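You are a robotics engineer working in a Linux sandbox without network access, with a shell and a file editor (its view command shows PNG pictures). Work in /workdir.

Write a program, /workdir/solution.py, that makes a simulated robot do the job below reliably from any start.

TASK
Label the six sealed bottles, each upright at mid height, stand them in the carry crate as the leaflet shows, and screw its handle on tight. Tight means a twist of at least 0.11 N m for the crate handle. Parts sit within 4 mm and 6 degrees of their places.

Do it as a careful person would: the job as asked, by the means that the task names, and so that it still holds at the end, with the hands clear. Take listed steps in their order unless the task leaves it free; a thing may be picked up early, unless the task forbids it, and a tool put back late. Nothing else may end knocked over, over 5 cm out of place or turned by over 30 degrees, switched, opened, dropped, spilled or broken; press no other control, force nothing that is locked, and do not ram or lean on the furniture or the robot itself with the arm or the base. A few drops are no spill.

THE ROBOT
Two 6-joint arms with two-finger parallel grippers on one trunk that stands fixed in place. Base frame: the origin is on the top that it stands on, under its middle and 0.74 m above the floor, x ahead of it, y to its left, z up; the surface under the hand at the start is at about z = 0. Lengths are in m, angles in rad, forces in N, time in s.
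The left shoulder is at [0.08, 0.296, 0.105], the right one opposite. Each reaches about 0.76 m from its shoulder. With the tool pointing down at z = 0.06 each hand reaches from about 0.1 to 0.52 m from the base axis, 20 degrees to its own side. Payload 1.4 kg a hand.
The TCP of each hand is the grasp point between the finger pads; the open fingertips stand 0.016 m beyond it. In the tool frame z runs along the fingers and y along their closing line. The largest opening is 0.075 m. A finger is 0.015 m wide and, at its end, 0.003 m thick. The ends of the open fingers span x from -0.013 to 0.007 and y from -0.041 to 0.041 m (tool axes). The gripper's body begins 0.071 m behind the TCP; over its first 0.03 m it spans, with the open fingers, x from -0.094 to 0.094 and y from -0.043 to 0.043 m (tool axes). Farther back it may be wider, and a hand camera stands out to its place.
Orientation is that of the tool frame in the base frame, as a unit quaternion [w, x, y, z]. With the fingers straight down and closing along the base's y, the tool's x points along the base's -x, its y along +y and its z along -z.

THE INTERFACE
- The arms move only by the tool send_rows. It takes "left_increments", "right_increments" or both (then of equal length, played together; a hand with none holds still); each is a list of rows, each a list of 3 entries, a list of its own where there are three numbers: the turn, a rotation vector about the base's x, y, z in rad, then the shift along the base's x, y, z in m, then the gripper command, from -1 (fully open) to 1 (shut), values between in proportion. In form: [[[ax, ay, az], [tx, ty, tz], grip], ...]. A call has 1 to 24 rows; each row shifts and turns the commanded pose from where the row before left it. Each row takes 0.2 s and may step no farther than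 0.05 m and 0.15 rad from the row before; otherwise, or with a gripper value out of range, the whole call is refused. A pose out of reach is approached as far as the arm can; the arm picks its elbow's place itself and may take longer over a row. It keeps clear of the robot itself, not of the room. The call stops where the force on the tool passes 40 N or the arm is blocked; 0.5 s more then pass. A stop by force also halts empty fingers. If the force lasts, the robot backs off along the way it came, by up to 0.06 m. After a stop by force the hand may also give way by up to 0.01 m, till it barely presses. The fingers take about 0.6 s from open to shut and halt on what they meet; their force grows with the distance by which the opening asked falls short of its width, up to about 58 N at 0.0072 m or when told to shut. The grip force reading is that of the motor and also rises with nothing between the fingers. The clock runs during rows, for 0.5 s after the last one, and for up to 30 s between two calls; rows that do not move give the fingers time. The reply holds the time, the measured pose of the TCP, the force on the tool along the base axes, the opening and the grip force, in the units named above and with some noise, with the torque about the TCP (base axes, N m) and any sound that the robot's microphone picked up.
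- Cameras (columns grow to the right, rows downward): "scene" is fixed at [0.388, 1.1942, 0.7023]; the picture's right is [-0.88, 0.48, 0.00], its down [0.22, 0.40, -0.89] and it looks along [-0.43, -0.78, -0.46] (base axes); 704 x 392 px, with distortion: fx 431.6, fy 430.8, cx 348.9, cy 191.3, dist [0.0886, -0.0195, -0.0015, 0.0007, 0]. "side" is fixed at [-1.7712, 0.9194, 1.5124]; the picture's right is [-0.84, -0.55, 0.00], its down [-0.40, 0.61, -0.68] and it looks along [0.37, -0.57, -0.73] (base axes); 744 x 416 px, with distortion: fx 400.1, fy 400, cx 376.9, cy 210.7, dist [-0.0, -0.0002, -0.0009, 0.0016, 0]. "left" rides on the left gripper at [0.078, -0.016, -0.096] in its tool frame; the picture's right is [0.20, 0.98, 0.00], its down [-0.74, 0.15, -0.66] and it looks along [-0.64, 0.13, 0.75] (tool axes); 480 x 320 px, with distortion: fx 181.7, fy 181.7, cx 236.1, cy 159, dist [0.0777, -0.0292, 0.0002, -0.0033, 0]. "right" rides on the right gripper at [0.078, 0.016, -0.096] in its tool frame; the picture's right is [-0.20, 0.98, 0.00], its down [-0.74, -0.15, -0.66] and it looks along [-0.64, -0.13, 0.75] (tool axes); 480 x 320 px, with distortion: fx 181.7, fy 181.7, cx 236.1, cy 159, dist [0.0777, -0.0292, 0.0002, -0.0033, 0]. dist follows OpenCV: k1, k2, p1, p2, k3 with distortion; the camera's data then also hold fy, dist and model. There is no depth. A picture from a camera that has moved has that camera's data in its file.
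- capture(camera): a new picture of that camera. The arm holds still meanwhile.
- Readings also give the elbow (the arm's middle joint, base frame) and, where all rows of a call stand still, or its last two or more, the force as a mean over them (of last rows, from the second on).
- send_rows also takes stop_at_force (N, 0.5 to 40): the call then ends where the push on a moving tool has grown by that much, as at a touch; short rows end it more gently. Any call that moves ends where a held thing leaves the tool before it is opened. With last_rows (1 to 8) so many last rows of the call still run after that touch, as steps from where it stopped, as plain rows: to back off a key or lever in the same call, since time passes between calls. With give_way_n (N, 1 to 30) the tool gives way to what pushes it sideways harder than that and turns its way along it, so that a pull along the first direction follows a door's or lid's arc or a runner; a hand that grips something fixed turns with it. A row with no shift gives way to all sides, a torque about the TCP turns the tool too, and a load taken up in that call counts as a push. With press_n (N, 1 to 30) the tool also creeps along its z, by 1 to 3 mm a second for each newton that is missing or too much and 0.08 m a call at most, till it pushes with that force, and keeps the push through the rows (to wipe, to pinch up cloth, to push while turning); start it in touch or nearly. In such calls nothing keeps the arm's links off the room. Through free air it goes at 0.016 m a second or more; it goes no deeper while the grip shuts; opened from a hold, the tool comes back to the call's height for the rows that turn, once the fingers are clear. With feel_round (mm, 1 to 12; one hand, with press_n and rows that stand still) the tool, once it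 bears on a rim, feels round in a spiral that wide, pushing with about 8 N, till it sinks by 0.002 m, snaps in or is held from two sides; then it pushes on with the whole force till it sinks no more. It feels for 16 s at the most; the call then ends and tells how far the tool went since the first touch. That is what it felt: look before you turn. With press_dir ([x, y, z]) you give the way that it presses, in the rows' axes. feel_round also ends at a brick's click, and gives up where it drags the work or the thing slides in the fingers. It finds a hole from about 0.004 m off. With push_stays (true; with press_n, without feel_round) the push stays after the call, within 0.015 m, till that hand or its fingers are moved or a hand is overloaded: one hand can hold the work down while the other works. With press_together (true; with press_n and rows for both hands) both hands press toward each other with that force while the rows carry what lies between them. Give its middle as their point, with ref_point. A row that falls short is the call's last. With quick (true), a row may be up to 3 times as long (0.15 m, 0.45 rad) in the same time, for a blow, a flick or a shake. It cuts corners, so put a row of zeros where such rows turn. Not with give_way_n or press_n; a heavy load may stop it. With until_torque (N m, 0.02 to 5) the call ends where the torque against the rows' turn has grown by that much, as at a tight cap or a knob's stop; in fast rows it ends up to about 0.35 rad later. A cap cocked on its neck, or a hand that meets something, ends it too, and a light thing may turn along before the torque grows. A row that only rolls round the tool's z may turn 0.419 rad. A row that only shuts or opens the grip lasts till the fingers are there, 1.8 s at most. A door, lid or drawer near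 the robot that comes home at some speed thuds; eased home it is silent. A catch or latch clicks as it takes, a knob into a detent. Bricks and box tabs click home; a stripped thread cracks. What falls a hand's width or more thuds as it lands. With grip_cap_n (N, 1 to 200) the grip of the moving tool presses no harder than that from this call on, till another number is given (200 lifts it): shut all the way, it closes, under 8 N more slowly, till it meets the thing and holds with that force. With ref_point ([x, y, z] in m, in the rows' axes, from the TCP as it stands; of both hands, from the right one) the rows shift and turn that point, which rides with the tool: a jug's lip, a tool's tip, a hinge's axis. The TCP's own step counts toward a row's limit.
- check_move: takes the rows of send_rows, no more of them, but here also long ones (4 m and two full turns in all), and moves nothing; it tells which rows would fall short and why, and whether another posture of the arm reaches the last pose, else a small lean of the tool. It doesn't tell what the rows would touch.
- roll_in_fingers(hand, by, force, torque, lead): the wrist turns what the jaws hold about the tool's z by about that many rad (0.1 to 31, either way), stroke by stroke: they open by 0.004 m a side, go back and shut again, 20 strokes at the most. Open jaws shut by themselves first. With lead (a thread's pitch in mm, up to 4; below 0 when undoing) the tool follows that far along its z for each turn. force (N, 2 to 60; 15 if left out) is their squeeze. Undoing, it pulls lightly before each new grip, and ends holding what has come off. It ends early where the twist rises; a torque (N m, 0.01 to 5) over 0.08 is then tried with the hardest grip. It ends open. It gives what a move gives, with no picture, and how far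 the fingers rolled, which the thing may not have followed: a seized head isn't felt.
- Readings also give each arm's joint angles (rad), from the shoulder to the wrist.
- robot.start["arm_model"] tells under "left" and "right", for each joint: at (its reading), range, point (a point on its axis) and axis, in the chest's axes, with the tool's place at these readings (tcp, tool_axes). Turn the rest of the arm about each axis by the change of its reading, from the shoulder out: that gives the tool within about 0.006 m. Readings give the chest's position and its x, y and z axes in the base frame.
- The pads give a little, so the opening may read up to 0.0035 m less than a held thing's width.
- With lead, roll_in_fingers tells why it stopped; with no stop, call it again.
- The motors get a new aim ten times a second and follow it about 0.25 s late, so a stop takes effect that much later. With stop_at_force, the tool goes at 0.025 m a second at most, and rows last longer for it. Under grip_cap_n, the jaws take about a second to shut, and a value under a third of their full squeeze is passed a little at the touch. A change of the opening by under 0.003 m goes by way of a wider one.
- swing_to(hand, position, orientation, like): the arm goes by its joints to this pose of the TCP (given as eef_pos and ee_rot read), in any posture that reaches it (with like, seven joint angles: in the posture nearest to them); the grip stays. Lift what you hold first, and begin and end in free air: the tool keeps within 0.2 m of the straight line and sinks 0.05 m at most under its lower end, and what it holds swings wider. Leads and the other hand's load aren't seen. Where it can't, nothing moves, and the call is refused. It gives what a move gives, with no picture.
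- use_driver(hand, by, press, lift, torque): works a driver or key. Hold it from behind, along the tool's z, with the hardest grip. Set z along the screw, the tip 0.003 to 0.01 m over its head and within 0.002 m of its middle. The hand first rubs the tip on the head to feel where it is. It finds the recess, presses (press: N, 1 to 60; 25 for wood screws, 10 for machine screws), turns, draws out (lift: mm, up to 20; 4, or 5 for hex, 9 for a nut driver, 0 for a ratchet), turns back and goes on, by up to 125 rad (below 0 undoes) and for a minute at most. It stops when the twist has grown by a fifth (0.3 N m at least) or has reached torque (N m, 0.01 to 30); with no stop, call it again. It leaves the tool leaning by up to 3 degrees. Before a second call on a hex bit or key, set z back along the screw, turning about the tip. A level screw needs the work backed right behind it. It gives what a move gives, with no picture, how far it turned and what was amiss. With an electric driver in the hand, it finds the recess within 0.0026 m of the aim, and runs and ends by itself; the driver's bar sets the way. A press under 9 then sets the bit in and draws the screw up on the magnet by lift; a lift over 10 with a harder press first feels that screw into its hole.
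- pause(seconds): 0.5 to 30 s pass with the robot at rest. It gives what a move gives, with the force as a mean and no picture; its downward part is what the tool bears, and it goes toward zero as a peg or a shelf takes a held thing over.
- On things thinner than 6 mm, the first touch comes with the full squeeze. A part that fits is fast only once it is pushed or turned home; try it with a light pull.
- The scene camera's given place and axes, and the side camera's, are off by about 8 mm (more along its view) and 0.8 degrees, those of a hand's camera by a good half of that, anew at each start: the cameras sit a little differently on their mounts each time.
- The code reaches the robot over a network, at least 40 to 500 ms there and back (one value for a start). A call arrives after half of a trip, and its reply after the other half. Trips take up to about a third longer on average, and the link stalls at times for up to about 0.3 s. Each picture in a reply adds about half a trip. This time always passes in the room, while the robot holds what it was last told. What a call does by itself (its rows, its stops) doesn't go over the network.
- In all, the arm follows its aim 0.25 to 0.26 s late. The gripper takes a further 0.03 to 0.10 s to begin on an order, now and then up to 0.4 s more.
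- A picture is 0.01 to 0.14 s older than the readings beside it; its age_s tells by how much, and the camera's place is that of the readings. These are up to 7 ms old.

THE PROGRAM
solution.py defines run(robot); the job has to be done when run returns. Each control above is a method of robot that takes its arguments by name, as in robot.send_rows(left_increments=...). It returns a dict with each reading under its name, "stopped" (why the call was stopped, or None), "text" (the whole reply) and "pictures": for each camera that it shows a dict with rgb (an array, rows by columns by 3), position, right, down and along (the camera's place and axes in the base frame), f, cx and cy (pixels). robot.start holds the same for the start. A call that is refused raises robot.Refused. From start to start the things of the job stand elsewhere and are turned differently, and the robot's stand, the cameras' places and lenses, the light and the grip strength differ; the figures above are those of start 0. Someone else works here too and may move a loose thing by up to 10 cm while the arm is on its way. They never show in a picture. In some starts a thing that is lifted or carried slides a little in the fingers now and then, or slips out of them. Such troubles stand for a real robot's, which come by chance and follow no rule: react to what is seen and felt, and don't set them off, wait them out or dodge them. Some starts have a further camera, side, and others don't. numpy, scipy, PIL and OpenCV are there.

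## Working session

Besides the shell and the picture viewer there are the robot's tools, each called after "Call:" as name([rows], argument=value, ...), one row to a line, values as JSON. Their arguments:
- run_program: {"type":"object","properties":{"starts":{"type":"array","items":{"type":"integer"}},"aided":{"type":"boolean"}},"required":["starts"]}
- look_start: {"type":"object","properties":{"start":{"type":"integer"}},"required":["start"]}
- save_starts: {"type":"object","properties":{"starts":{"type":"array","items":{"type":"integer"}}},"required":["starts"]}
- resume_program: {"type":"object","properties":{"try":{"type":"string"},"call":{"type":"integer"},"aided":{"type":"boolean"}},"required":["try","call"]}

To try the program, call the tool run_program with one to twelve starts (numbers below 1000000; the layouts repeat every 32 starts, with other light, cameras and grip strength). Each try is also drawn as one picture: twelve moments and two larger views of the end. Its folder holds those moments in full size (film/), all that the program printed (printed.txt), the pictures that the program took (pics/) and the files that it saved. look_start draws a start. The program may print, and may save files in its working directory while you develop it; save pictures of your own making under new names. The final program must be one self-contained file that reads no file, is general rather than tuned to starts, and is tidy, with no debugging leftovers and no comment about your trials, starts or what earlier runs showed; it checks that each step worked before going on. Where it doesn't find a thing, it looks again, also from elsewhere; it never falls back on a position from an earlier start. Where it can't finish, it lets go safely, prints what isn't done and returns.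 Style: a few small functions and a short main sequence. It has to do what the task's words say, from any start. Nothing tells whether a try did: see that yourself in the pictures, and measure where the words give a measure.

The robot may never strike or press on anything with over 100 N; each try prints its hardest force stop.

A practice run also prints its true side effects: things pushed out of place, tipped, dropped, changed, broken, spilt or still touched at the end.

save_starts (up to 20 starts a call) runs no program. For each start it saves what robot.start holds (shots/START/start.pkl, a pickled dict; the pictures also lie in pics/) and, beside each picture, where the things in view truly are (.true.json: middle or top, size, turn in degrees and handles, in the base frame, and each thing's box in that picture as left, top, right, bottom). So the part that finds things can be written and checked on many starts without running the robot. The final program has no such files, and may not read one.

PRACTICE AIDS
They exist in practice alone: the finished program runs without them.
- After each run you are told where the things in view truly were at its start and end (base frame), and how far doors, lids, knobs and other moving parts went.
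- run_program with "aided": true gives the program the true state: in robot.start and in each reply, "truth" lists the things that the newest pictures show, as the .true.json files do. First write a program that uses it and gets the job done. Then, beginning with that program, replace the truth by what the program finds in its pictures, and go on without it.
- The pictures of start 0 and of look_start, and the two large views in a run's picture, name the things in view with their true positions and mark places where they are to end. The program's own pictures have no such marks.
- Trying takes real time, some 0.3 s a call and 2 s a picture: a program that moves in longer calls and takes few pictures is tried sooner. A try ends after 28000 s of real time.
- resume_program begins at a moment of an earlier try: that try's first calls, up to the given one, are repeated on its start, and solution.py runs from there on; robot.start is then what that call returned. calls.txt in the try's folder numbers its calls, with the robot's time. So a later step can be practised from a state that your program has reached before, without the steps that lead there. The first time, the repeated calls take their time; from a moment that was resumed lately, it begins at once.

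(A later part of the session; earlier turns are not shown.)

```bash
cd /workdir; cat src/a_*.py src/b_*.py src/c_*.py
```

```text
"""Label six bottles, stand them in the carry crate and screw its handle on.

The left arm does the job and looks with its own camera. Poses are 4 x 4
matrices in the base frame; lengths are in m and angles in rad.
"""
from itertools import combinations, islice, product
from types import SimpleNamespace as Plan

import cv2
import numpy as np
from scipy.spatial.transform import Rotation

DEG = np.pi / 180
MM = 0.001


class Setback(Exception):
    """A step did not work; the table has to be looked at again."""


# ---------------------------------------------------------------- geometry

def turn(axis, angle):
    """Rotation about x, y or z (0, 1, 2) as a pose; angle may be an array."""
    j, k = (axis + 1) % 3, (axis + 2) % 3
    T = np.zeros(np.shape(angle) + (4, 4))
    T[..., axis, axis] = T[..., 3, 3] = 1
    T[..., j, j] = T[..., k, k] = np.cos(angle)
    T[..., k, j], T[..., j, k] = np.sin(angle), -np.sin(angle)
    return T


def shift(x=0.0, y=0.0, z=0.0):
    T = np.eye(4)
    T[:3, 3] = x, y, z
    return T


def twist(v):
    """Pose from a shift and a rotation vector."""
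    T = shift(*v[:3])
    T[:3, :3] = cv2.Rodrigues(np.array(v[3:6], float))[0]
    return T


def inv(T):
    return np.linalg.inv(T)


def apply(T, points):
    return np.asarray(points) @ T[:3, :3].T + T[:3, 3]


def unit(v):
    return v / (np.linalg.norm(v, axis=-1, keepdims=True) + 1e-12)


def wrap(angle):
    return (angle + np.pi) % (2 * np.pi) - np.pi


def heading(v):
    return np.arctan2(v[1], v[0])


def on_table(x, y, yaw=0.0):
    return shift(x, y) @ turn(2, yaw)


def about(point, T):
    """The move T with point as its origin."""
    return shift(*point) @ T @ shift(*-point)


def step_between(A, B):
    """Shift and rotation vector, along the base's axes, that take A to B."""
    return B[:3, 3] - A[:3, 3], Rotation.from_matrix(B[:3, :3] @ A[:3, :3].T).as_rotvec()


def least_squares(residuals, x, prior, sigma, scale, rounds=6):
    """One linearised, outlier-proof step of a fit that is tied to a prior."""
    r = residuals(x)
    J = np.array([(residuals(x + 1e-5 * e) - r) / 1e-5 for e in np.eye(len(x))]).T
    d, tie = np.zeros(len(x)), 1 / np.asarray(sigma) ** 2
    for _ in range(rounds):
        weighted = J.T / (1 + ((r + J @ d) / scale) ** 2)
        d = -np.linalg.solve(weighted @ J + np.diag(tie), weighted @ r + (x - prior) * tie)
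    return x + d, r + J @ d


# -------------------------------------------------------------- kinematics

SIDE = {"left": 1, "right": -1}
BASE = np.array([0.06, 0.3])
Q_LOW = np.array([-2.583, -1.536, 0.35, -1.536, 0.035, -2.059])
Q_HIGH = np.array([3.019, 2.059, 3.054, 1.536, 3.107, 2.059])
UPPER, FORE, CRANK, WRIST = 0.264, 0.245, 0.06, 0.074
TCP = shift(0.044, 0, 0.1663)


def link_frames(q, side=1):
    """Frames of upper arm, forearm, wrist and tool; q may hold many postures."""
    q = np.moveaxis(np.asarray(q, float), -1, 0)
    upper = shift(BASE[0], BASE[1] * side, 0.105) @ turn(2, -side * q[0]) @ shift(0.02) @ turn(1, q[1])
    fore = upper @ shift(z=UPPER) @ turn(1, q[2])
    wrist = fore @ shift(-CRANK, 0, FORE) @ turn(1, q[3])
    hand = wrist @ shift(z=WRIST) @ turn(0, -side * q[4]) @ turn(1, q[5]) @ turn(0, side * np.pi / 2)
    return upper, fore, wrist, hand @ TCP


def fk(q, side=1):
    return link_frames(q, side)[-1]


def ik(T, side=1):
    """Joint angles for a tool pose; NaN where the arm is too short."""
    centre = T[:3, 3] - T[:3, :3] @ TCP[:3, 3] - [BASE[0], BASE[1] * side, 0.105]
    M = turn(2, -heading(centre)) @ T @ turn(0, -side * np.pi / 2)
    lean = np.arctan2(-side * M[0, 1], -side * M[2, 1])
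    x = np.hypot(*centre[:2]) - 0.02 - WRIST * np.sin(lean)
    z = centre[2] - WRIST * np.cos(lean)
    fore = np.hypot(CRANK, FORE)
    c = (x * x + z * z - UPPER ** 2 - fore ** 2) / (2 * UPPER * fore)
    bend = np.arccos(c) if abs(c) <= 1 else np.nan
    q2 = np.arctan2(x, z) - np.arctan2(fore * np.sin(bend), UPPER + fore * c)
    q3 = bend + np.arctan2(CRANK, FORE)
    return np.array([-side * heading(centre), q2, q3, wrap(lean - q2 - q3),
                     np.arccos(np.clip(M[1, 1], -1, 1)), np.arctan2(-side * M[1, 0], side * M[1, 2])])


def joint_room(q):
    """Angle left to the nearest joint limit, below zero when out of reach. A stretched elbow needs far more of it."""
    return np.nan_to_num(np.minimum((q - Q_LOW) * [1, 1, 0.16, 1, 1, 1], Q_HIGH - q), nan=-1.0).min(-1)


def tool_pose(point, yaw, pitch=0.0, roll=0.0):
    """Fingers down, facing along yaw, then swung forward by pitch and rolled."""
    return shift(*point) @ turn(2, yaw) @ turn(1, np.pi - pitch) @ turn(2, roll)


def base_error(offsets):
    """Errors of the joint readings turn the tool, but hardly shift it where the readings were zeroed."""
    zeroed = ik(tool_pose([0.38, 0.3, 0.2], 0, 10 * DEG))
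    return shift(*(fk(zeroed) - fk(zeroed + offsets))[:3, 3] + [-0.002, 0, 0.003])


def facing(T):
    """The yaw of a tool pose."""
    return heading(T[:3, 1]) - np.pi / 2


def bearing(point):
    return heading(point[:2] - BASE)


def reach(point):
    return np.linalg.norm(point[:2] - BASE)


def polar(angle, radius, z):
    return np.array([*(BASE + radius * np.array([np.cos(angle), np.sin(angle)])), z])
# ------------------------------------------------------------------ shapes

def patch(x, y):
    """Points that fill a level rectangle given by its spans in mm."""
    return MM * np.array([[u, v, 0] for u in np.arange(x[0], x[1] + 1, 4) for v in np.arange(y[0], y[1] + 1, 4)])


def stroke(a, b, spacing=0.005):
    """Points along an edge, each followed by the edge's direction."""
    a, b = np.array(a, float), np.array(b, float)
    n = max(2, int(np.linalg.norm(b - a) / spacing))
    return np.c_[a + np.outer((np.arange(n) + 0.5) / n, b - a), np.tile(unit(b - a), (n, 1))]


def ring(radius, z, n=32):
    a = np.arange(n) * 2 * np.pi / n
    return np.c_[radius * np.cos(a), radius * np.sin(a), z + 0 * a, -np.sin(a), np.cos(a), 0 * a]


def carried(T, edges):
    return np.c_[apply(T, edges[:, :3]), edges[:, 3:] @ T[:3, :3].T]


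class Solid:
    """A box, or a cylinder round the z axis, given by its spans in mm."""

    def __init__(self, x, y, z, is_round=False):
        self.low, self.high = np.sort([x, y, z]).T * MM
        self.is_round = is_round
        corners = [np.where(c, self.high, self.low) for c in np.ndindex(2, 2, 2)]
        self.box = np.vstack([stroke(a, b) for a, b in combinations(corners, 2)
                              if (a != b).sum() == 1 and np.linalg.norm(a - b) > 0.005])

    def edges(self, eye):
        if not self.is_round:
            return self.box
        r, (z0, z1) = self.high[0], (self.low[2], self.high[2])
        spread = np.arccos(min(1, r / np.hypot(*eye[:2])))
        flanks = [r * np.array([np.cos(a), np.sin(a)]) for a in heading(eye) + np.array([spread, -spread])]
        return np.vstack([ring(r, z0), ring(r, z1)] + [stroke([*f, z0], [*f, z1], 0.004) for f in flanks])

    def core(self):
        """Points well inside the outline, from wherever it is seen."""
        steps = np.array(list(np.ndindex(5, 5, 5))) / 2 - 1
        return (self.high + self.low) / 2 + steps * (self.high - self.low) * (0.25 if self.is_round else 0.45)

    def hides(self, points, eye, grow):
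        d = eye - points + 1e-9
        a, b = (self.low - grow - points) / d, (self.high + grow - points) / d
        near, far = np.minimum(a, b).max(1), np.maximum(a, b).min(1)
        if self.is_round:
            p, d = points[:, :2], d[:, :2]
            t = -(p * d).sum(1) / (d * d).sum(1)
            inside = (self.high[0] + grow) ** 2 - ((p + t[:, None] * d) ** 2).sum(1)
            half = np.sqrt(np.maximum(inside, 0) / (d * d).sum(1))
            near, far = np.maximum(near, t - half), np.minimum(far, t + half)
        return np.minimum(far, 1) > np.maximum(near, 0)

    def distance(self, points):
        out = abs(points - (self.low + self.high) / 2) - (self.high - self.low) / 2
        if self.is_round:
            out = np.stack([np.hypot(points[..., 0], points[..., 1]) - self.high[0], out[..., 2]], -1)
        return np.linalg.norm(np.maximum(out, 0), axis=-1) + np.minimum(out.max(-1), 0)


def cylinder(radius, z):
    return Solid((-radius, radius), (-radius, radius), z, True)


def slab(x, y, z):
    return Solid((-x, x), (-y, y), z)


class Shape:
    """What a thing looks like (solids and further edges; none at the height soft) and the room it takes."""

    def __init__(self, solids, bulk=None, lines=(), soft=None):
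        self.solids, self.bulk, self.lines, self.soft = solids, bulk or solids, list(lines), soft
        self.middle = (np.min([s.low for s in self.bulk], 0) + np.max([s.high for s in self.bulk], 0)) / 2

    def edges(self, eye):
        edges = np.vstack([s.edges(eye) for s in self.solids] + self.lines)
        hidden = [s.hides(edges[:, :3], eye, -0.0001) for s in self.solids]
        return edges[~np.any(hidden + [edges[:, 2] == self.soft], 0)]


class Thing:
    def __init__(self, shape, pose, colour=None):
        self.shape, self.pose, self.colour = shape, pose, colour
        self.labelled = self.spin_known = False

    @property
    def middle(self):
        return apply(self.pose, self.shape.middle)

    @property
    def upright(self):
        return self.pose[2, 2] > 0.7

    @property
    def place(self):
        return self.pose[:3, 3]

    def point(self, x=0.0, y=0.0, z=0.0):
        return apply(self.pose, [x, y, z])

    def distance(self, points):
        local = apply(inv(self.pose), points)
        return np.min([s.distance(local) for s in self.shape.bulk], 0)

    def hides(self, points, eye):
        back = inv(self.pose)
        return np.any([s.hides(apply(back, points), apply(back, eye), 0.002) for s in self.shape.bulk], 0)


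def label_edges():
    """A label is a shell round the y axis with the bottle's radius; its crown is the origin."""
    a = np.linspace(-0.76, 0.76, 12)
    arc = np.c_[0.0252 * np.sin(a), 0 * a, 0.0252 * (np.cos(a) - 1), np.cos(a), 0 * a, -np.sin(a)]
    half = np.vstack([carried(shift(y=-0.02), arc), stroke([0.0185, -0.02, -0.008], [0.0185, 0.02, -0.008], 0.003)])
    return np.vstack([half, carried(turn(2, np.pi), half)])


def vee_edges(x):
    return np.vstack([stroke([u, 0, 0.0067], [u, y, 0.0285]) for u in (x - 0.006, x + 0.006) for y in (-0.029, 0.029)])


SIGNS = (1, -1)
CAP_HEIGHT, LABEL_HEIGHT, RIM = 0.149, 0.077, 0.045
SLOTS = [shift(x, y, 0.046) for x in (-0.033, 0.033) for y in (-0.055, 0, 0.055)]
CELLS = [on_table(x, 0.035 * s, s * np.pi / 2) @ shift(z=0.003) for s in SIGNS for x in (-0.056, 0, 0.056)]
BOTTLE = Shape([cylinder(23.6, (2, 115)), cylinder(16.35, (137.4, 156.8))], [cylinder(25, (0, 128)), cylinder(17, (128, 157))],
               soft=115 * MM)
CLOSE_EDGES = np.vstack([stroke([0.0237, -0.009, 0.025], [0.0237, 0.009, 0.025], 0.0013),
                         ring(0.01635, 0.1374, 90), ring(0.01635, 0.1568, 90)])
LABEL = Shape([], [slab(19, 20, (-8, 0))], [label_edges()])
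RACK = Shape([slab(60, 88.5, (0, 8))] + [Solid((29 * s, 37 * s), (-81.5, 81.5), (8, 44.5)) for s in SIGNS])
CRADLE = Shape([slab(75, 36, (0, 6)), Solid((-74, -66), (-20, 20), (6, 35))]
               + [Solid((x - 6, x + 6), (29 * s, 33.6 * s), (6, 28.5)) for x in (-50.7, 35) for s in SIGNS],
               [slab(75, 36, (0, 6)), Solid((-74, -44), (-34, 34), (6, 35)), Solid((29, 41), (-34, 34), (6, 30))],
               [vee_edges(-0.0507), vee_edges(0.035)])
CRATE = Shape([slab(85, 64, (0, 3)), slab(83, 8, (3, 45)), cylinder(4, (45, 62))]
              + [Solid((82.5 * s, 86.3 * s), (-65.7, 65.7), (3, 45)) for s in SIGNS]
              + [Solid((-86.3, 86.3), (62 * s, 65.7 * s), (3, 45)) for s in SIGNS]
              + [Solid((27 * s, 29 * s), (-62, 62), (3, 45)) for s in SIGNS],
              [slab(86.3, 65.7, (0, 45)), cylinder(4, (45, 62))])
HANDLE = Shape([cylinder(6.5, (0, 138)), slab(29, 7.5, (138, 156))])
STAND = Shape([cylinder(30, (0, 9)), cylinder(18, (9, 40))])
# ------------------------------------------------------------------ camera

def camera_pose(right, down, along, position):
    U, _, V = np.linalg.svd(np.array([right, down, along], float).T)
    T = shift(*position)
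    T[:3, :3] = U @ V
    return T


MOUNT = camera_pose([0.2025, 0.9793, 0], [-0.7385, 0.1527, -0.6567], [-0.6431, 0.1331, 0.7542],
                    [0.078, -0.0162, -0.0966])
FINGER = np.array([[7.5, 22.3, -50], [7.1, 6.6, -11], [6.9, 2.2, 15],
                   [-6.8, 0, 15.8], [-19.6, 0, 0], [-45.1, 0, -37]]) * MM


def gripper_outline(gap):
    """Edges of the gripper against the background, in tool axes."""
    def part(a, b):
        return stroke(0.9 * a + 0.1 * b, 0.9 * b + 0.1 * a, 0.0025)
    near, far = (FINGER + [0, gap / 2, 0]) * [1, -1, 1], FINGER + [0, gap / 2, 0]
    edges = [part(np.array([0.6, -4, -68.8]) * MM, np.array([0.6, -26, -68.8]) * MM),
             part(far[0] + [-0.0006, 0, -0.018], far[0] + [-0.0006, 0, -0.005])]
    for a in (0, 1, 3, 4):
        edges += [part(far[a], far[a + 1]), part(near[a + 1], near[a])]
    return np.vstack(edges)


def gripper_parts(gap):
    """Corner points of convex pieces that together cover the gripper."""
    levels = [(-7, 7.5, 2.5, 16), (-28, 7.5, 7, -11), (-55, 8, 23, -50), (-85, 16, 25, -58), (-85, 16, 25, -90)]
    cuts = [np.array([[x, y + gap / 2 / MM, z] for x in (back, front) for y in (0, width)]) * MM
            for back, front, width, z in levels]
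    parts = [np.vstack(pair) * [1, s, 1] for pair in zip(cuts, cuts[1:]) for s in SIGNS]
    return parts + [np.array([[x, y, z] for x in (-40, 16) for y in (-45, 45) for z in (-60, -105)]) * MM]


def sample(image, pixels):
    """Image values at an array of pixel positions."""
    flat = pixels.reshape(-1, 2).astype(np.float32)
    padded = np.vstack([flat, np.zeros((-len(flat) % 256 + 256, 2), np.float32)]).reshape(-1, 256, 2)
    values = cv2.remap(image, padded, None, cv2.INTER_LINEAR, borderMode=cv2.BORDER_REPLICATE)
    return values.reshape(-1, *image.shape[2:])[:len(flat)].reshape(pixels.shape[:-1] + image.shape[2:])


class View:
    """A picture of the hand camera and where it was taken from."""

    def __init__(self, picture, gap):
        self.rgb, self.gap = np.asarray(picture["rgb"]), gap
        self.smooth = cv2.GaussianBlur(self.rgb.astype(np.float32), (0, 0), 0.6)
        self.hues = hue_maps(self.smooth)
        self.focal = np.array([picture["f"], picture.get("fy", picture["f"])])
        self.centre = np.array([picture["cx"], picture["cy"]])
        self.dist = np.array(picture.get("dist", np.zeros(5)), float)
        self.q = ik(camera_pose(*(picture[k] for k in ("right", "down", "along", "position"))) @ inv(MOUNT))
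        self.place(fk(self.q), MOUNT)

    def place(self, tool, mount):
        """Put the camera where the calibration says and mask out the gripper."""
        self.tool, self.pose = tool, tool @ mount
        self.eye, self.back = self.pose[:3, 3], inv(self.pose)
        mask = np.zeros(self.rgb.shape[:2], np.uint8)
        for part in gripper_parts(self.gap):
            cv2.fillConvexPoly(mask, cv2.convexHull(self.pixels(apply(inv(mount), part)).round().astype(np.int32)), 1)
        mask[[0, -1]] = mask[:, [0, -1]] = 1
        self.clear = 1 - cv2.dilate(mask, np.ones((5, 5))).astype(np.float32)

    def pixels(self, points):
        """Pixels of points given in the camera's axes."""
        xy = points[..., :2] / np.maximum(points[..., 2:], 1e-4)
        xy = xy / np.maximum(1, np.linalg.norm(xy, axis=-1, keepdims=True) / 1.8)
        k1, k2, p1, p2, k3 = self.dist
        r2 = (xy ** 2).sum(-1, keepdims=True)
        skew = 2 * xy.prod(-1, keepdims=True) * [p1, p2] + (r2 + 2 * xy ** 2) * [p2, p1]
        return (xy * (1 + r2 * (k1 + r2 * (k2 + r2 * k3))) + skew) * self.focal + self.centre

    def project(self, points):
        return self.pixels(apply(self.back, points))

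    def rays(self, pixels):
        """Directions of pixels in the camera's axes."""
        K = np.vstack([np.c_[np.diag(self.focal), self.centre], [0, 0, 1]])
        xy = cv2.undistortPoints(np.array(pixels, float).reshape(-1, 1, 2), K, self.dist)[:, 0]
        return unit(np.c_[xy, np.ones(len(xy))])

    def shows(self, points, others=()):
        seen = sample(self.clear, self.project(points)) > 0.9
        for other in others:
            seen &= ~other.hides(points, self.eye)
        return seen

    def normals(self, edges):
        at = self.project(edges[:, :3])
        along = unit(self.project(edges[:, :3] + 1e-4 * edges[:, 3:]) - at)
        return at, along[:, ::-1] * [-1, 1]

    def match(self, edges, span, image=None, least=6.0):
        """The strongest picture edge within span pixels of each model point: place, normal, found."""
        at, normal = self.normals(edges)
        s = np.arange(-span - 1, span + 1.01, 0.5)
        across = at[:, None] + s[:, None] * normal[:, None]
        along = (normal[:, ::-1] * [1, -1])[:, None]
        values = sum(sample(self.smooth if image is None else image, across + k * along) for k in (-1, 0, 1)) / 3
        rise, s = values[:, 2:] - values[:, :-2], s[1:-1]
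        strength = np.linalg.norm(rise, axis=2) if rise.ndim == 3 else rise
        k = np.clip(np.argmax(strength * (1 - 0.5 * (s / span) ** 2), 1), 1, len(s) - 2)
        a, b, c = (strength[np.arange(len(k)), k + j] for j in (-1, 0, 1))
        offset = s[k] + 0.5 * np.clip((a - c) / (2 * (a - 2 * b + c) - 1e-9), -1, 1)
        return at + offset[:, None] * normal, normal, (b > least) & (b >= a) & (b >= c)


# ------------------------------------------------------------- calibration

JOINT_SPREAD = np.array([0.3, 0.3, 1.5, 1.5, 1.5, 2]) * DEG


def find_mount(views):
    """Where the camera really sits, from the gripper's outline in the median picture."""
    view = views[0]
    median = np.median([v.smooth.mean(2) for v in views], 0).astype(np.float32)
    outline = gripper_outline(view.gap)
    world = carried(view.pose @ inv(MOUNT), outline)
    normal = view.normals(world)[1]
    moves = (np.array(list(np.ndindex(21, 21, 21))) - 10) * 0.0016
    at = view.pixels(apply(inv(MOUNT), outline[:, :3] - moves[:, None]))
    contrast = np.log((sample(median, at + 2 * normal) + 10) / (sample(median, at - 2 * normal) + 10))
    x = np.r_[moves[np.clip(contrast, -0.5, 0.5).mean(1).argmax()], 0, 0, 0]

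    def mount(x):
        return shift(*(MOUNT[:3, 3] + x[:3])) @ twist(np.r_[0, 0, 0, x[3:]]) @ shift(*-MOUNT[:3, 3]) @ MOUNT

    for span in (5, 3, 2, 2):
        at, normal, ok = view.match(carried(view.pose @ inv(mount(x)), outline), span, median, 3)
        x, _ = least_squares(lambda x: ((view.pixels(apply(inv(mount(x)), outline[:, :3])) - at) * normal).sum(1)[ok],
                             x, 0 * x, [0.008] * 3 + [0.01] * 3, span * 0.3)
    return mount(x)


def features(view):
    """Rays, descriptors and blueness of a view's features, with extra ones on the faint table top."""
    mask = cv2.erode(view.clear.astype(np.uint8), np.ones((9, 9)))
    colour = cv2.GaussianBlur(view.smooth, (0, 0), 1.5)
    blue = (colour[..., 2] > 1.12 * colour[..., 0]) & (colour[..., 2] > 60) & (colour[..., 2] < 235)
    blue = cv2.erode(blue.astype(np.uint8), np.ones((7, 7))) & mask
    grey = cv2.cvtColor(view.rgb, cv2.COLOR_RGB2GRAY)
    points = cv2.SIFT_create(contrastThreshold=0.02).detect(grey, mask - blue)
    points += cv2.SIFT_create(contrastThreshold=0.003).detect(grey, blue)
    points, codes = cv2.SIFT_create().compute(grey, points)
    if len(points) < 3:
        return None
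    at = np.array([p.pt for p in points])
    return view.rays(at), codes, sample(blue, at)


def feature_matches(views):
    """Rows of (view, other view, ray, other ray, on the table) for features that two views share."""
    found, rows = [features(view) for view in views], []
    for i, j in combinations(range(len(views)), 2):
        if found[i] and found[j] and views[i].pose[:3, 2] @ views[j].pose[:3, 2] > 0:
            (rays, codes, blue), (rays2, codes2, blue2) = found[i], found[j]
            rows += [[i, j, *rays[a.queryIdx], *rays2[a.trainIdx], blue[a.queryIdx] & blue2[a.trainIdx]]
                     for a, b in cv2.BFMatcher().knnMatch(codes, codes2, k=2) if a.distance < 0.75 * b.distance]
    return np.array(rows)[::len(rows) // 3000 + 1]


def calibrate(views):
    """Find the camera's mount and the errors of the joint readings; place the views."""
    mount = find_mount(views)
    for view in views:
        view.place(view.tool, mount)
    rows, q = feature_matches(views), np.array([v.q for v in views])

    def tools(x):
        return base_error(x[:6]) @ fk(q + x[:6] + x[6:].reshape(-1, 6))

    def misses(x):
        first, second = (tools(x) @ mount)[rows[:, :2].T.astype(int)]
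        a = np.einsum("nij,nj->ni", first[:, :3, :3], rows[:, 2:5])
        b = np.einsum("nij,nj->ni", second[:, :3, :3], rows[:, 5:8])
        base = second[:, :3, 3] - first[:, :3, 3]
        ta, tb = np.cross(base, a), np.cross(base, b)
        skew = (a * tb).sum(1) / np.sqrt((ta ** 2 + tb ** 2).sum(1) + 1e-12)
        landed = unit(a * (first[:, 2, 3] / np.maximum(-a[:, 2], 0.05))[:, None] - base)
        slide = ((landed - b) * unit(np.cross(tb, b))).sum(1)
        return views[0].focal[0] * np.r_[skew, slide[rows[:, 8] > 0]]

    x = np.zeros(6 + q.size)
    for scale in (6, 4, 2.5, 1.5, 0.8, 0.5):
        x, _ = least_squares(misses, x, 0 * x, np.r_[JOINT_SPREAD, np.full(q.size, 0.003)], scale)
    for view, tool in zip(views, tools(x)):
        view.place(tool, mount)
    return x[:6], mount


# ---------------------------------------------------------------- edge fit

def model_edges(view, parts, pose, others):
    """The edges of parts, given as (shape, place in the model), that a view shows; in the model's axes."""
    placed, shown = [Thing(shape, pose @ T) for shape, T in parts], []
    for thing, (shape, T) in zip(placed, parts):
        edges = carried(T, shape.edges(apply(inv(thing.pose), view.eye)))
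        shown.append(edges[view.shows(apply(pose, edges[:, :3]), [*others, *(t for t in placed if t is not thing)])])
    return np.vstack(shown)


def fit_edges(views, parts, pose_of, x, sigma, spans, others=()):
    """Move a model onto the pictures' edges; pose_of turns the unknowns x into its pose.

    Gives that pose and the share of the edges in view that are there.
    """
    hits = 0.0
    for span in spans:
        pose = pose_of(x)
        shown = [(view, model_edges(view, parts, pose, others)) for view in views]
        found = [(view, edges[:, :3], *view.match(carried(pose, edges), span)) for view, edges in shown if len(edges)]
        if not found:
            break
        ok = np.concatenate([f[-1] for f in found])

        def misses(x):
            T = pose_of(x)
            return np.concatenate([((v.project(apply(T, p)) - at) * n).sum(1) for v, p, at, n, _ in found])[ok]

        x, r = least_squares(misses, x, 0 * x, sigma, max(0.4, span * 0.2))
        hits = (abs(r) < 0.8).sum() / (len(ok) + 10)
    return pose_of(x), hits


def edge_support(view, parts, poses, others):
    """For each of some similar poses, how strong the picture's edges are along those of a model."""
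    middle = poses[len(poses) // 2]
    edges = model_edges(view, parts, middle, others)
    if not len(edges):
        return np.zeros(len(poses))
    edges = edges[::len(edges) // 150 + 1]
    at = view.project(edges[:, :3] @ np.swapaxes(poses[:, :3, :3], 1, 2) + poses[:, None, :3, 3])
    normal = view.normals(carried(middle, edges))[1]
    rise = np.linalg.norm(sample(view.smooth, at + 1.5 * normal) - sample(view.smooth, at - 1.5 * normal), axis=2)
    return (sample(view.clear, at) * rise / (rise + 30)).mean(1)


def lattice(*spans):
    """All combinations of values, each given as (first, last, step)."""
    return np.array(list(product(*(np.arange(a, b + step / 2, step) for a, b, step in spans))))
```

```bash
cd /workdir; cat src/d_*.py src/e_*.py
```

```text
# ------------------------------------------------------------------ search

HUES = ("white", "dark", "wood", "red", "amber", "green", "table")
CELL = 0.004
GRID = np.array([-0.2, -0.4]) + CELL * np.stack(np.meshgrid(np.arange(240), np.arange(340)), -1)
ABOVE = np.array([0, 1e-6, 5.0])
HALF_TURN, FULL_TURN = np.arange(0, 180, 5) * DEG, np.arange(0, 360, 6) * DEG


def hue_maps(image):
    """Per pixel, how much it has of each of the HUES."""
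    h, s, v = np.moveaxis(cv2.cvtColor(image, cv2.COLOR_RGB2HSV), -1, 0)
    table = (abs(h - 208) < 20) & (s > 0.14) & (v > 75)
    maps = [(s < 0.13) & (v > 115),
            np.clip((150 - v) / 85, 0, 1) * (s < 0.35) * ~table,
            (abs(h - 29) < 11) & (abs(s - 0.4) < 0.2) & (v > 70),
            (abs(h - 184) > 166) & (s > 0.42) & (v > 70),
            (0.6 * (abs(h - 46) < 22) * np.clip((s - 0.1) / 0.15, 0, 1) + 0.4 * (abs(h - 48) < 15) * (s > 0.42)) * (v > 55),
            (abs(h - 120) < 35) * np.clip((s - 0.12) / 0.16, 0, 1) * (v > 35),
            table]
    return {name: m.astype(np.float32) for name, m in zip(HUES, maps)}


def share(view, hue, points, others=()):
    """How much of what a view shows of some points has a hue."""
    seen = sample(view.hues[hue], view.project(points))[view.shows(points, others)]
    return seen.sum() / (len(seen) + 3)


class Overhead:
    """What the views agree on in level planes, as maps seen from above."""

    def __init__(self, views):
        self.views, self.levels = views, {}

    def level(self, z):
        """Mean over the views of each hue, and of the edges as doubled angles."""
        if z not in self.levels:
            total, count = 0, 0.7
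            points = np.dstack([GRID + CELL / 2, np.full(GRID.shape[:2], z)])[::2, ::2]
            for view in self.views:
                at = cv2.resize(view.project(points).astype(np.float32), None, fx=2, fy=2)
                flat, clear, *colours = (cv2.remap(image, at, None, cv2.INTER_LINEAR)
                                         for image in (view.smooth, view.clear, *view.hues.values()))
                edge = ((cv2.Sobel(flat, -1, 1, 0) + 1j * cv2.Sobel(flat, -1, 0, 1)) ** 2).mean(2)
                edge /= abs(edge) + 4000
                total, count = total + (clear > 0.9) * np.array(colours + [edge.real, edge.imag]), count + (clear > 0.9)
            self.levels[z] = dict(zip(HUES + ("cos", "sin"), (total / count).astype(np.float32)))
        return self.levels[z]

    def spread(self, layer, z, points, weights=1.0):
        """Map of the weighted mean of a layer over points that are placed at each cell."""
        cells = (points[:, :2] / CELL).round().astype(int)
        half = abs(cells).max() + 1
        kernel = np.zeros((2 * half + 1,) * 2, np.float32)
        np.add.at(kernel, (cells[:, 1] + half, cells[:, 0] + half), weights / len(points))
        return cv2.filter2D(self.level(z)[layer], -1, kernel, borderType=cv2.BORDER_CONSTANT)

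    def hue(self, name, z, x=(0, 0), y=(0, 0), yaw=0.0):
        """Map of how much of a rectangle has a hue."""
        return np.clip(self.spread(name, z, apply(turn(2, yaw), patch(x, y))), 0, 1)

    def filled(self, name, z, *rectangle):
        """The same, but the bare table showing there counts heavily against it."""
        return self.hue(name, z, *rectangle) * (1 - self.hue("table", z, *rectangle)) ** 3

    def outline(self, edges, z, yaw):
        """Map of how well a model's level edges near the height z fit."""
        edges = carried(turn(2, yaw), edges[(abs(edges[:, 2] - z) < 0.0075) & (abs(edges[:, 5]) < 0.7)])
        doubled = -unit(edges[:, 3:5]).dot([1, 1j]) ** 2
        return np.maximum(self.spread("cos", z, edges, doubled.real) + self.spread("sin", z, edges, doubled.imag), 0)


def peaks(top, score_at, yaws, count, near=None, far=0.67):
    """The best poses of a score map over all yaws: on the table, and no two close together."""
    maps = np.array([score_at(yaw) for yaw in yaws])
    best, found = maps.max(0) * np.minimum(top.hue("table", 0.006, (-100, 100), (-100, 100)), 0.15), []
    best *= np.linalg.norm(GRID - BASE, axis=2) < far
    if near is not None:
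        best *= np.linalg.norm(GRID - near[:2], axis=2) < 0.16
    for _ in range(count):
        i, j = np.unravel_index(best.argmax(), best.shape)
        found.append(on_table(*GRID[i, j], yaws[maps[:, i, j].argmax()]))
        best[np.linalg.norm(GRID - GRID[i, j], axis=2) < 0.035] = -1
    return found


def crate_guesses(top, near=None):
    edges = CRATE.edges(ABOVE)
    return peaks(top, lambda yaw: top.outline(edges, 0.045, yaw) * (0.2 + top.hue("white", 0.03, (-80, 80), (-60, 60), yaw)),
                 HALF_TURN, 2, near)


def rack_guesses(top, near=None):
    edges = RACK.edges(ABOVE)
    edges = edges[(abs(edges[:, 0]) > 0.055) | (abs(edges[:, 1]) > 0.085)]
    return peaks(top, lambda yaw: top.outline(edges, 0.006, yaw)
                 * (0.05 + top.hue("dark", 0.006, (-56, 56), (-84, 84), yaw))
                 * (1 - top.hue("table", 0.006, (-56, 56), (-84, 84), yaw))
                 * np.prod([0.1 + top.hue("white", 0.045, x, (-72, 72), yaw) for x in ((-45, -21), (21, 45))], 0),
                 HALF_TURN, 3, near)


def cradle_guesses(top, near=None):
    edges = CRADLE.edges(ABOVE)
    return peaks(top, lambda yaw: (top.outline(edges, 0.006, yaw) + top.outline(edges, 0.03, yaw))
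                 * top.hue("wood", 0.006, (-70, 70), (-32, 32), yaw), FULL_TURN, 2, near)


def handle_guesses(top, near=None):
    shaft = top.hue("red", 0.06) * top.hue("red", 0.09) * (0.2 + top.hue("wood", 0.03, (-8, 8), (-8, 8)))
    return peaks(top, lambda yaw: shaft * top.hue("red", 0.152, (-26, 26), (-4, 4), yaw), HALF_TURN, 2, near)


def standing_guesses(top, colour):
    body = sum(top.filled(colour, z, (-8, 8), (-8, 8)) for z in (0.03, 0.06, 0.09)) / 3
    return peaks(top, lambda _: body * (0.1 + top.filled("dark", 0.148, (-8, 8), (-8, 8))), [0.0], 12)


def lying_guesses(top, colour):
    found = peaks(top, lambda yaw: top.filled(colour, 0.03, (-68, 28), (-16, 16), yaw)
                  * top.filled("dark", 0.03, (60, 76), (-8, 8), yaw), FULL_TURN[::2], 4, far=0.55)
    return [pose @ shift(-0.0785, 0, 0.028) @ turn(1, np.pi / 2) for pose in found]


def unhidden(view, things):
    """Mask of the pixels that show neither the gripper nor one of the bottles."""
    mask = view.clear.copy()
    for bottle in things:
        for rings in ([ring(0.026, 0), ring(0.026, 0.12), ring(0.016, 0.135)], [ring(0.018, 0.135), ring(0.018, 0.158)]):
            points = apply(view.back @ bottle.pose, np.vstack(rings)[:, :3])
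            if points[:, 2].min() > 0.01:
                cv2.fillConvexPoly(mask, cv2.convexHull(view.pixels(points).round().astype(np.int32)), 0)
    return mask


def bottle_evidence(views, masks, colour, poses):
    """For each pose, how well a bottle there accounts for the colours in the masks, from -1 to 1.

    A cap's top may shine, so its side that faces the camera is looked at as well.
    """
    body = MM * np.array([[[0, y, z] for z in range(15, 106, 15) for y in (-17, 0, 17)]])
    cap = MM * np.array([[[x, y, z] for y in (-11, 0, 11)] for x, z in ((12, 145), (0, 150))])
    total, count, up = np.zeros((2, len(poses))), np.full((2, len(poses)), 0.7), poses[:, :3, 2]
    for view, mask in zip(views, masks):
        aside = np.cross(up, unit(view.eye - poses[:, :3, 3] - 0.06 * up))
        axes = np.stack([np.cross(unit(aside), up), unit(aside), up], 1)
        for k, (points, hue, weight) in enumerate([(body, colour, (aside ** 2).sum(1)), (cap, "dark", 1.0)]):
            at = view.project(poses[:, None, None, :3, 3] + points @ axes[:, None])
            free = sample(mask, at).min(1)
            fit = (1.5 * sample(view.hues[hue], at) - 0.5 - 1.5 * sample(view.hues["table"], at)).max(1)
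            total[k] += weight * (free * fit).mean(1)
            count[k] += weight * free.mean(1)
    return (total / count).min(0) * 0.3 + [0.4, 0.3] @ (total / count)


def best_nearby(views, masks, bottle):
    """The bottle moved to where the colours speak for it most, and how much they do."""
    lying = not bottle.upright
    moves = (np.array(list(np.ndindex(5, 5, 3 if lying else 1))) - [2, 2, lying]) * [0.004, 0.004, 0.08]
    poses = np.array([about(bottle.middle, on_table(*m)) @ bottle.pose for m in moves])
    scores = bottle_evidence(views, masks, bottle.colour, poses) - 0.1 * lying
    return scores.max(), Thing(BOTTLE, poses[scores.argmax()], bottle.colour)


def find_bottles(top, known):
    """Bottles besides the known ones, up to three of a colour, standing or lying; each explains its pixels away."""
    found = list(known)
    options = [Thing(BOTTLE, pose, colour) for colour in ("amber", "green")
               for pose in standing_guesses(top, colour) + lying_guesses(top, colour)]
    while True:
        masks = [unhidden(view, found) for view in top.views]
        options = [b for b in options if sum(f.colour == b.colour for f in found) < 3
                   and all(f.distance(apply(b.pose, np.outer(np.arange(0.02, 0.15, 0.01), [0, 0, 1]))).min() > 0.01 for f in found)]
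        rated = sorted((best_nearby(top.views, masks, b) for b in options), key=lambda pair: -pair[0])
        if not rated or rated[0][0] < 0.15:
            return found[len(known):]
        found.append(rated[0][1])
        options = [b for score, b in rated if score > -0.4]
# ---------------------------------------------------------------- planning

ARM_BALLS = [np.array([[0, 0, z, 42] for z in (60, 120, 180, 250)]) * MM,
             np.array([[0, 0, 0, 45]] + [[-60, 0, z, 34] for z in (20, 70, 120, 170, 220)]) * MM,
             np.array([[0, 0, 0, 40], [-55, 0, 74, 40], [0, 0, 74, 37]]) * MM]
PALM_BALLS = np.array([[-44, 0, -100, 33], [-44, 0, -135, 33], [86, -17, -104, 18]]
                      + [[x, y, -78, 17] for x in (-80, -55, -30, -5) for y in (-32, 0, 32)]
                      + [[x, -12, -115, 11] for x in (0, 20, 40, 60)]) * MM
FINGER_BALLS = np.array([[4, 2, 14, 2], [-6, 2, 12, 2], [3, 3, 4, 3], [-11, 3, 2, 3], [2, 4, -9, 4], [-19, 4, -9, 4],
                         [0, 7, -24, 7], [-30, 6, -24, 6], [-2, 10, -40, 10], [-25, 10, -40, 10], [-48, 8, -42, 8],
                         [-4, 13, -56, 13], [-35, 13, -58, 13], [-75, 12, -60, 12]]) * MM
LOAD_BALLS = {BOTTLE: np.vstack([[[0, 0, z, 26] for z in (26, 45, 65, 85, 103)], np.c_[ring(19, 6, 8)[:, :3], [7] * 8]]) * MM,
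              HANDLE: np.array([[0, 0, z, 8] for z in range(6, 140, 16)] + [[22, 0, 147, 10], [-22, 0, 147, 10]]) * MM,
              LABEL: np.array([[0, -16, -4, 6], [0, 16, -4, 6]]) * MM}
TRUNK = Thing(Shape([cylinder(55, (0, 900))]), np.eye(4))
PEDESTAL = Thing(Shape([cylinder(55, (0, 150)), slab(38, 102, (0, 6))]), shift(*BASE))
SKYLINE = 0.18
HIGHWAY = ik(tool_pose(polar(0, 0.28, 0.34), 0, 42 * DEG))
SPARE = 0.06
AMPLE = 0.014


def hand_balls(gap, load=None):
    """Balls (x, y, z, radius in tool axes) that cover the hand and what it holds."""
    balls = [PALM_BALLS] + [(FINGER_BALLS + [0, gap / 2, 0, 0]) * [1, s, 1, 1] for s in SIGNS]
    if load is not None:
        balls.append(np.c_[apply(load.pose, LOAD_BALLS[load.shape][:, :3]), LOAD_BALLS[load.shape][:, 3]])
    return np.vstack(balls)


def clearances(arm, postures, balls, things):
    """Per posture, the room round arm and hand, and the hand's height over the table."""
    sets = ARM_BALLS + [balls]
    centres = [s[:, :3] @ np.swapaxes(T[:, :3, :3], 1, 2) + T[:, None, :3, 3]
               for s, T in zip(sets, arm.frames(postures))]
    points, radii = np.concatenate(centres, 1), np.vstack(sets)[:, 3]
    hand, low, high = centres[-1], points.min((0, 1)) - 0.16, points.max((0, 1)) + 0.16
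    room = [(t.distance(points) - radii).min(1) for t in [TRUNK] + things
            if t is TRUNK or ((low < t.place) & (t.place < high))[:2].all()]
    room.append((PEDESTAL.distance(hand) - balls[:, 3]).min(1))
    room.append((np.linalg.norm(hand[:, :, None] - centres[0][:, None], axis=3) - balls[:, 3:] - 0.036).min((1, 2)))
    return np.min(room, 0), (hand[..., 2] - balls[:, 3]).min(1)


def between(a, b, step=0.04):
    return np.linspace(a, b, int(abs(b - a).max() / step) + 2)


def straight(A, B, step=0.01):
    """Poses along a straight move from A to B, without A."""
    move, swing = step_between(A, B)
    n = int(max(np.linalg.norm(move) / step, np.linalg.norm(swing) / (10 * step))) + 1
    return [about(A[:3, 3], twist(t * np.r_[move, swing])) @ A for t in np.arange(1, n + 1) / n]


def leant(T, angle, point=None):
    """A pose swung about a point, so that whatever hangs down moves away from the arm's base."""
    point = T[:3, 3] if point is None else point
    return about(point, turn(2, bearing(point)) @ turn(1, -angle) @ turn(2, -bearing(point))) @ T


def room_for(arm, legs, things):
    """The least room round legs of (poses, opening, load); below zero if one is out of reach."""
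    if not all(arm.reaches(*poses) for poses, _, _ in legs):
        return -1.0
    return min(clearances(arm, [arm.joints(T) for T in poses], hand_balls(gap, load), things)[0].min()
               for poses, gap, load in legs)


def choose(arm, plans, things, least=0.004):
    """The first plan with ample room, else the roomiest that has the least room, else None."""
    best = None
    for plan in plans:
        plan.room = min(room_for(arm, plan.legs, things), AMPLE)
        if plan.room > least:
            best, least = plan, plan.room
            if least == AMPLE:
                break
    return best


def way_up(arm, start, is_free):
    """Postures from start to the height at which the arm can swing round; a random tree finds the gaps."""
    rng, paths = np.random.default_rng(0), [[start]]
    for attempt in range(500):
        path = paths[-1]
        top = HIGHWAY - arm.offsets + [min(path[-1][0], 70 * DEG), 0, 0, 0, 0, 0]
        if is_free(path[-1], top):
            return path + [top]
        paths.sort(key=lambda path: arm.tool(path[-1])[2, 3])
        for _ in range(4):
            path = paths[int(len(paths) * rng.random() ** 0.5)] if attempt > 20 else [start]
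            T = shift(*rng.normal(0, 0.025, 2), rng.uniform(0, 0.05)) @ arm.tool(path[-1])
            T = about(T[:3, 3], turn(2, rng.normal(0, 0.15))) @ T
            vias = (arm.joints(leant(T, angle)) for angle in np.arange(rng.uniform(-0.1, 0.15), 0.4, 0.04))
            via = next((q for q in vias if joint_room(q) > SPARE), None)
            if via is not None and is_free(path[-1], via):
                paths.append(path + [via])
                break
    return None


def route(arm, goal, things):
    """Joint waypoints to a goal that keep clear, and high over the table where they can."""
    start, load = arm.aim, arm.load
    ends, balls = np.array([start, goal]), hand_balls(arm.gap, load)
    hangs = load is not None and load.shape is BOTTLE and load.pose[2, 2] < -0.4
    end_room = np.min(clearances(arm, ends, balls, things), 0)

    def is_free(a, b, floor=0.0):
        postures = between(a, b)
        room, height = clearances(arm, postures, balls, things)
        wanted = np.minimum(margin, (end_room - 0.002 + 0.04 * abs(postures[:, None] - ends).max(2)).min(1))
        upright = not hangs or (arm.tool(postures) @ load.pose)[:, 2, 2].min() > 0.68
        return upright and (np.minimum(room, height) >= wanted).all() and height.min() > floor

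    for margin in (0.022, 0.013, 0.006):
        if is_free(start, goal, SKYLINE * (np.linalg.norm(step_between(*fk(ends))[0]) > 0.12)):
            return [goal]
        out, back = way_up(arm, start, is_free), way_up(arm, goal, is_free)
        if out and back:
            path, short = out + back[::-1], [0]
            while short[-1] < len(path) - 1:
                here = short[-1]
                short.append(next(k for k in range(len(path) - 1, here, -1) if k == here + 1 or is_free(
                    path[here], path[k], SKYLINE * (here < len(out) <= k))))
            return [path[k] for k in short[1:]]
    raise Setback("no free way")


# --------------------------------------------------------------------- arm

OPEN = 0.075
SHIVER = np.array([12, 28, -30, 22, 18, 16]) * 0.001


class Arm:
    """One arm. Postures are joint readings; poses are true ones once offsets and base hold its errors."""

    def __init__(self, robot, hand):
        self.robot, self.hand, self.side = robot, hand, SIDE[hand]
        self.offsets, self.base, self.mount, self.load = np.zeros(6), np.eye(4), MOUNT, None
        self.read(robot.start)
        self.aim, self.jaws = self.q, 1 - 2 * min(self.gap, OPEN) / OPEN

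    def read(self, reply):
        w, x, y, z = reply[self.hand + "_ee_rot"]
        T = shift(*reply[self.hand + "_eef_pos"]) @ twist(np.r_[0, 0, 0, Rotation.from_quat([x, y, z, w]).as_rotvec()])
        self.q, self.gap = ik(T, self.side), reply[self.hand + "_finger_gap"]
        self.grip_force = reply[self.hand + "_gripper_force"]

    def frames(self, postures):
        return [self.base @ T for T in link_frames(postures + self.offsets, self.side)]

    def tool(self, postures):
        return self.frames(postures)[-1]

    @property
    def pose(self):
        return self.tool(self.q)

    @property
    def target(self):
        return self.tool(self.aim)

    def joints(self, T):
        return ik(inv(self.base) @ T, self.side) - self.offsets

    def reaches(self, *poses):
        return all(joint_room(self.joints(T)) > SPARE for T in poses)

    def eased(self, T, point=None, most=30 * DEG):
        """The pose, leant outward as little as the joints demand."""
        leaning = (leant(T, angle, point) for angle in np.arange(0, most + 1e-6, 2 * DEG))
        return next((P for P in leaning if joint_room(self.joints(P)) > 1.3 * SPARE), leant(T, most, point))

    def play(self, postures, **options):
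        """Send one row per posture. Gives the reason if the robot stopped short."""
        postures = np.array(postures)
        if joint_room(postures).min() < min(0.005, joint_room(self.aim)):
            raise Setback("out of reach")
        for k in range(0, len(postures), 24):
            part = np.vstack([self.aim, postures[k:k + 24]])
            poses = fk(part, self.side)
            rows = [[swing.tolist(), move.tolist(), self.jaws] for move, swing in map(step_between, poses, poses[1:])]
            try:
                reply = self.robot.send_rows(**{self.hand + "_increments": rows}, **options)
            except self.robot.Refused as refusal:
                raise Setback(f"a move was refused: {refusal}")
            self.read(reply)
            self.aim = part[-1]
            if reply["stopped"] or "out of reach" in reply["text"]:
                self.aim = self.q
                return reply["stopped"] or "out of reach"
        return None

    def spaced(self, waypoints, step=0.04):
        """Postures along joint waypoints, close enough together for one row each."""
        postures, a = [], self.aim
        for b in waypoints:
            poses = fk(np.linspace(a, b, 9), self.side)
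            size = max(max(np.linalg.norm(move) / step, np.linalg.norm(swing) / min(0.135, 8 * step))
                       for move, swing in map(step_between, poses, poses[1:]))
            postures += list(np.linspace(a, b, int(8 * size) + 2)[1:])
            a = b
        return postures

    def follow(self, waypoints, step=0.04):
        stopped = self.play(self.spaced(waypoints, step))
        if stopped:
            raise Setback(stopped)

    def glide(self, *poses, step=0.02):
        """Move in straight lines through poses."""
        legs = zip((self.target,) + poses, poses)
        self.follow([self.joints(T) for A, B in legs for T in straight(A, B, step)], 1.3 * step)

    def creep(self, T):
        """Glide to a pose close by, then take up the lag that friction leaves."""
        self.glide(T, step=0.005)
        self.play([self.aim + np.clip(self.aim - self.q, -0.02, 0.02)] * 2)

    def travel(self, T, things):
        if joint_room(self.joints(T)) < 0.01:
            raise Setback("out of reach")
        self.follow(route(self, self.joints(T), things))

    def settle(self, T, within=0.0012, tries=3):
        """Come to rest exactly at a nearby pose; a dying shiver undoes the joints' friction."""
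        q = self.joints(T)
        for _ in range(tries):
            lead = [self.joints(P) for P in straight(self.target, T, 0.015)]
            stopped = self.play(lead + [q + SHIVER * (1 - k / 10) * (-1) ** k for k in range(11)])
            if stopped:
                raise Setback(stopped)
            miss = np.linalg.norm(step_between(self.pose, T)[0])
            if miss > 0.025:
                raise Setback("something is in the way")
            self.aim = self.q
            if miss < within and abs(self.q - q).max() < 0.01:
                break

    def open(self, gap):
        self.jaws, self.load = 1 - 2 * min(gap / OPEN, 1), None
        self.play([self.aim] * 2)

    def squeeze(self, force):
        self.jaws = 1.0
        self.play([self.aim], grip_cap_n=force)

    def take(self, load, width, force, way, step=0.008):
        """Shut the fingers, check that they hold something of that width, and lift it along a way."""
        load.way, load.gap, load.first = [self.target, *way], self.gap, load.pose
        self.squeeze(force)
        self.play([self.aim] * 3)
        if abs(self.gap - width) > 0.004:
            raise Setback("the grip missed")
        self.load, load.width = load, self.gap
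        self.glide(*way, step=step)

    def look(self):
        view = View(self.robot.capture(camera=self.hand)["pictures"][self.hand], self.gap)
        view.place(self.tool(view.q), self.mount)
        return view

    def rise(self, height):
        """Lift the hand straight up, leaning it outward as the arm's joints demand."""
        T = self.target
        frame = shift(*T[:3, 3]) @ turn(2, heading(T[:2, 3] - BASE * [1, self.side]))
        self.follow([self.joints(shift(z=t * (height - T[2, 3])) @ frame @ turn(1, -t * 32 * DEG) @ inv(frame) @ T)
                     for t in np.arange(1, 7) / 6])
```

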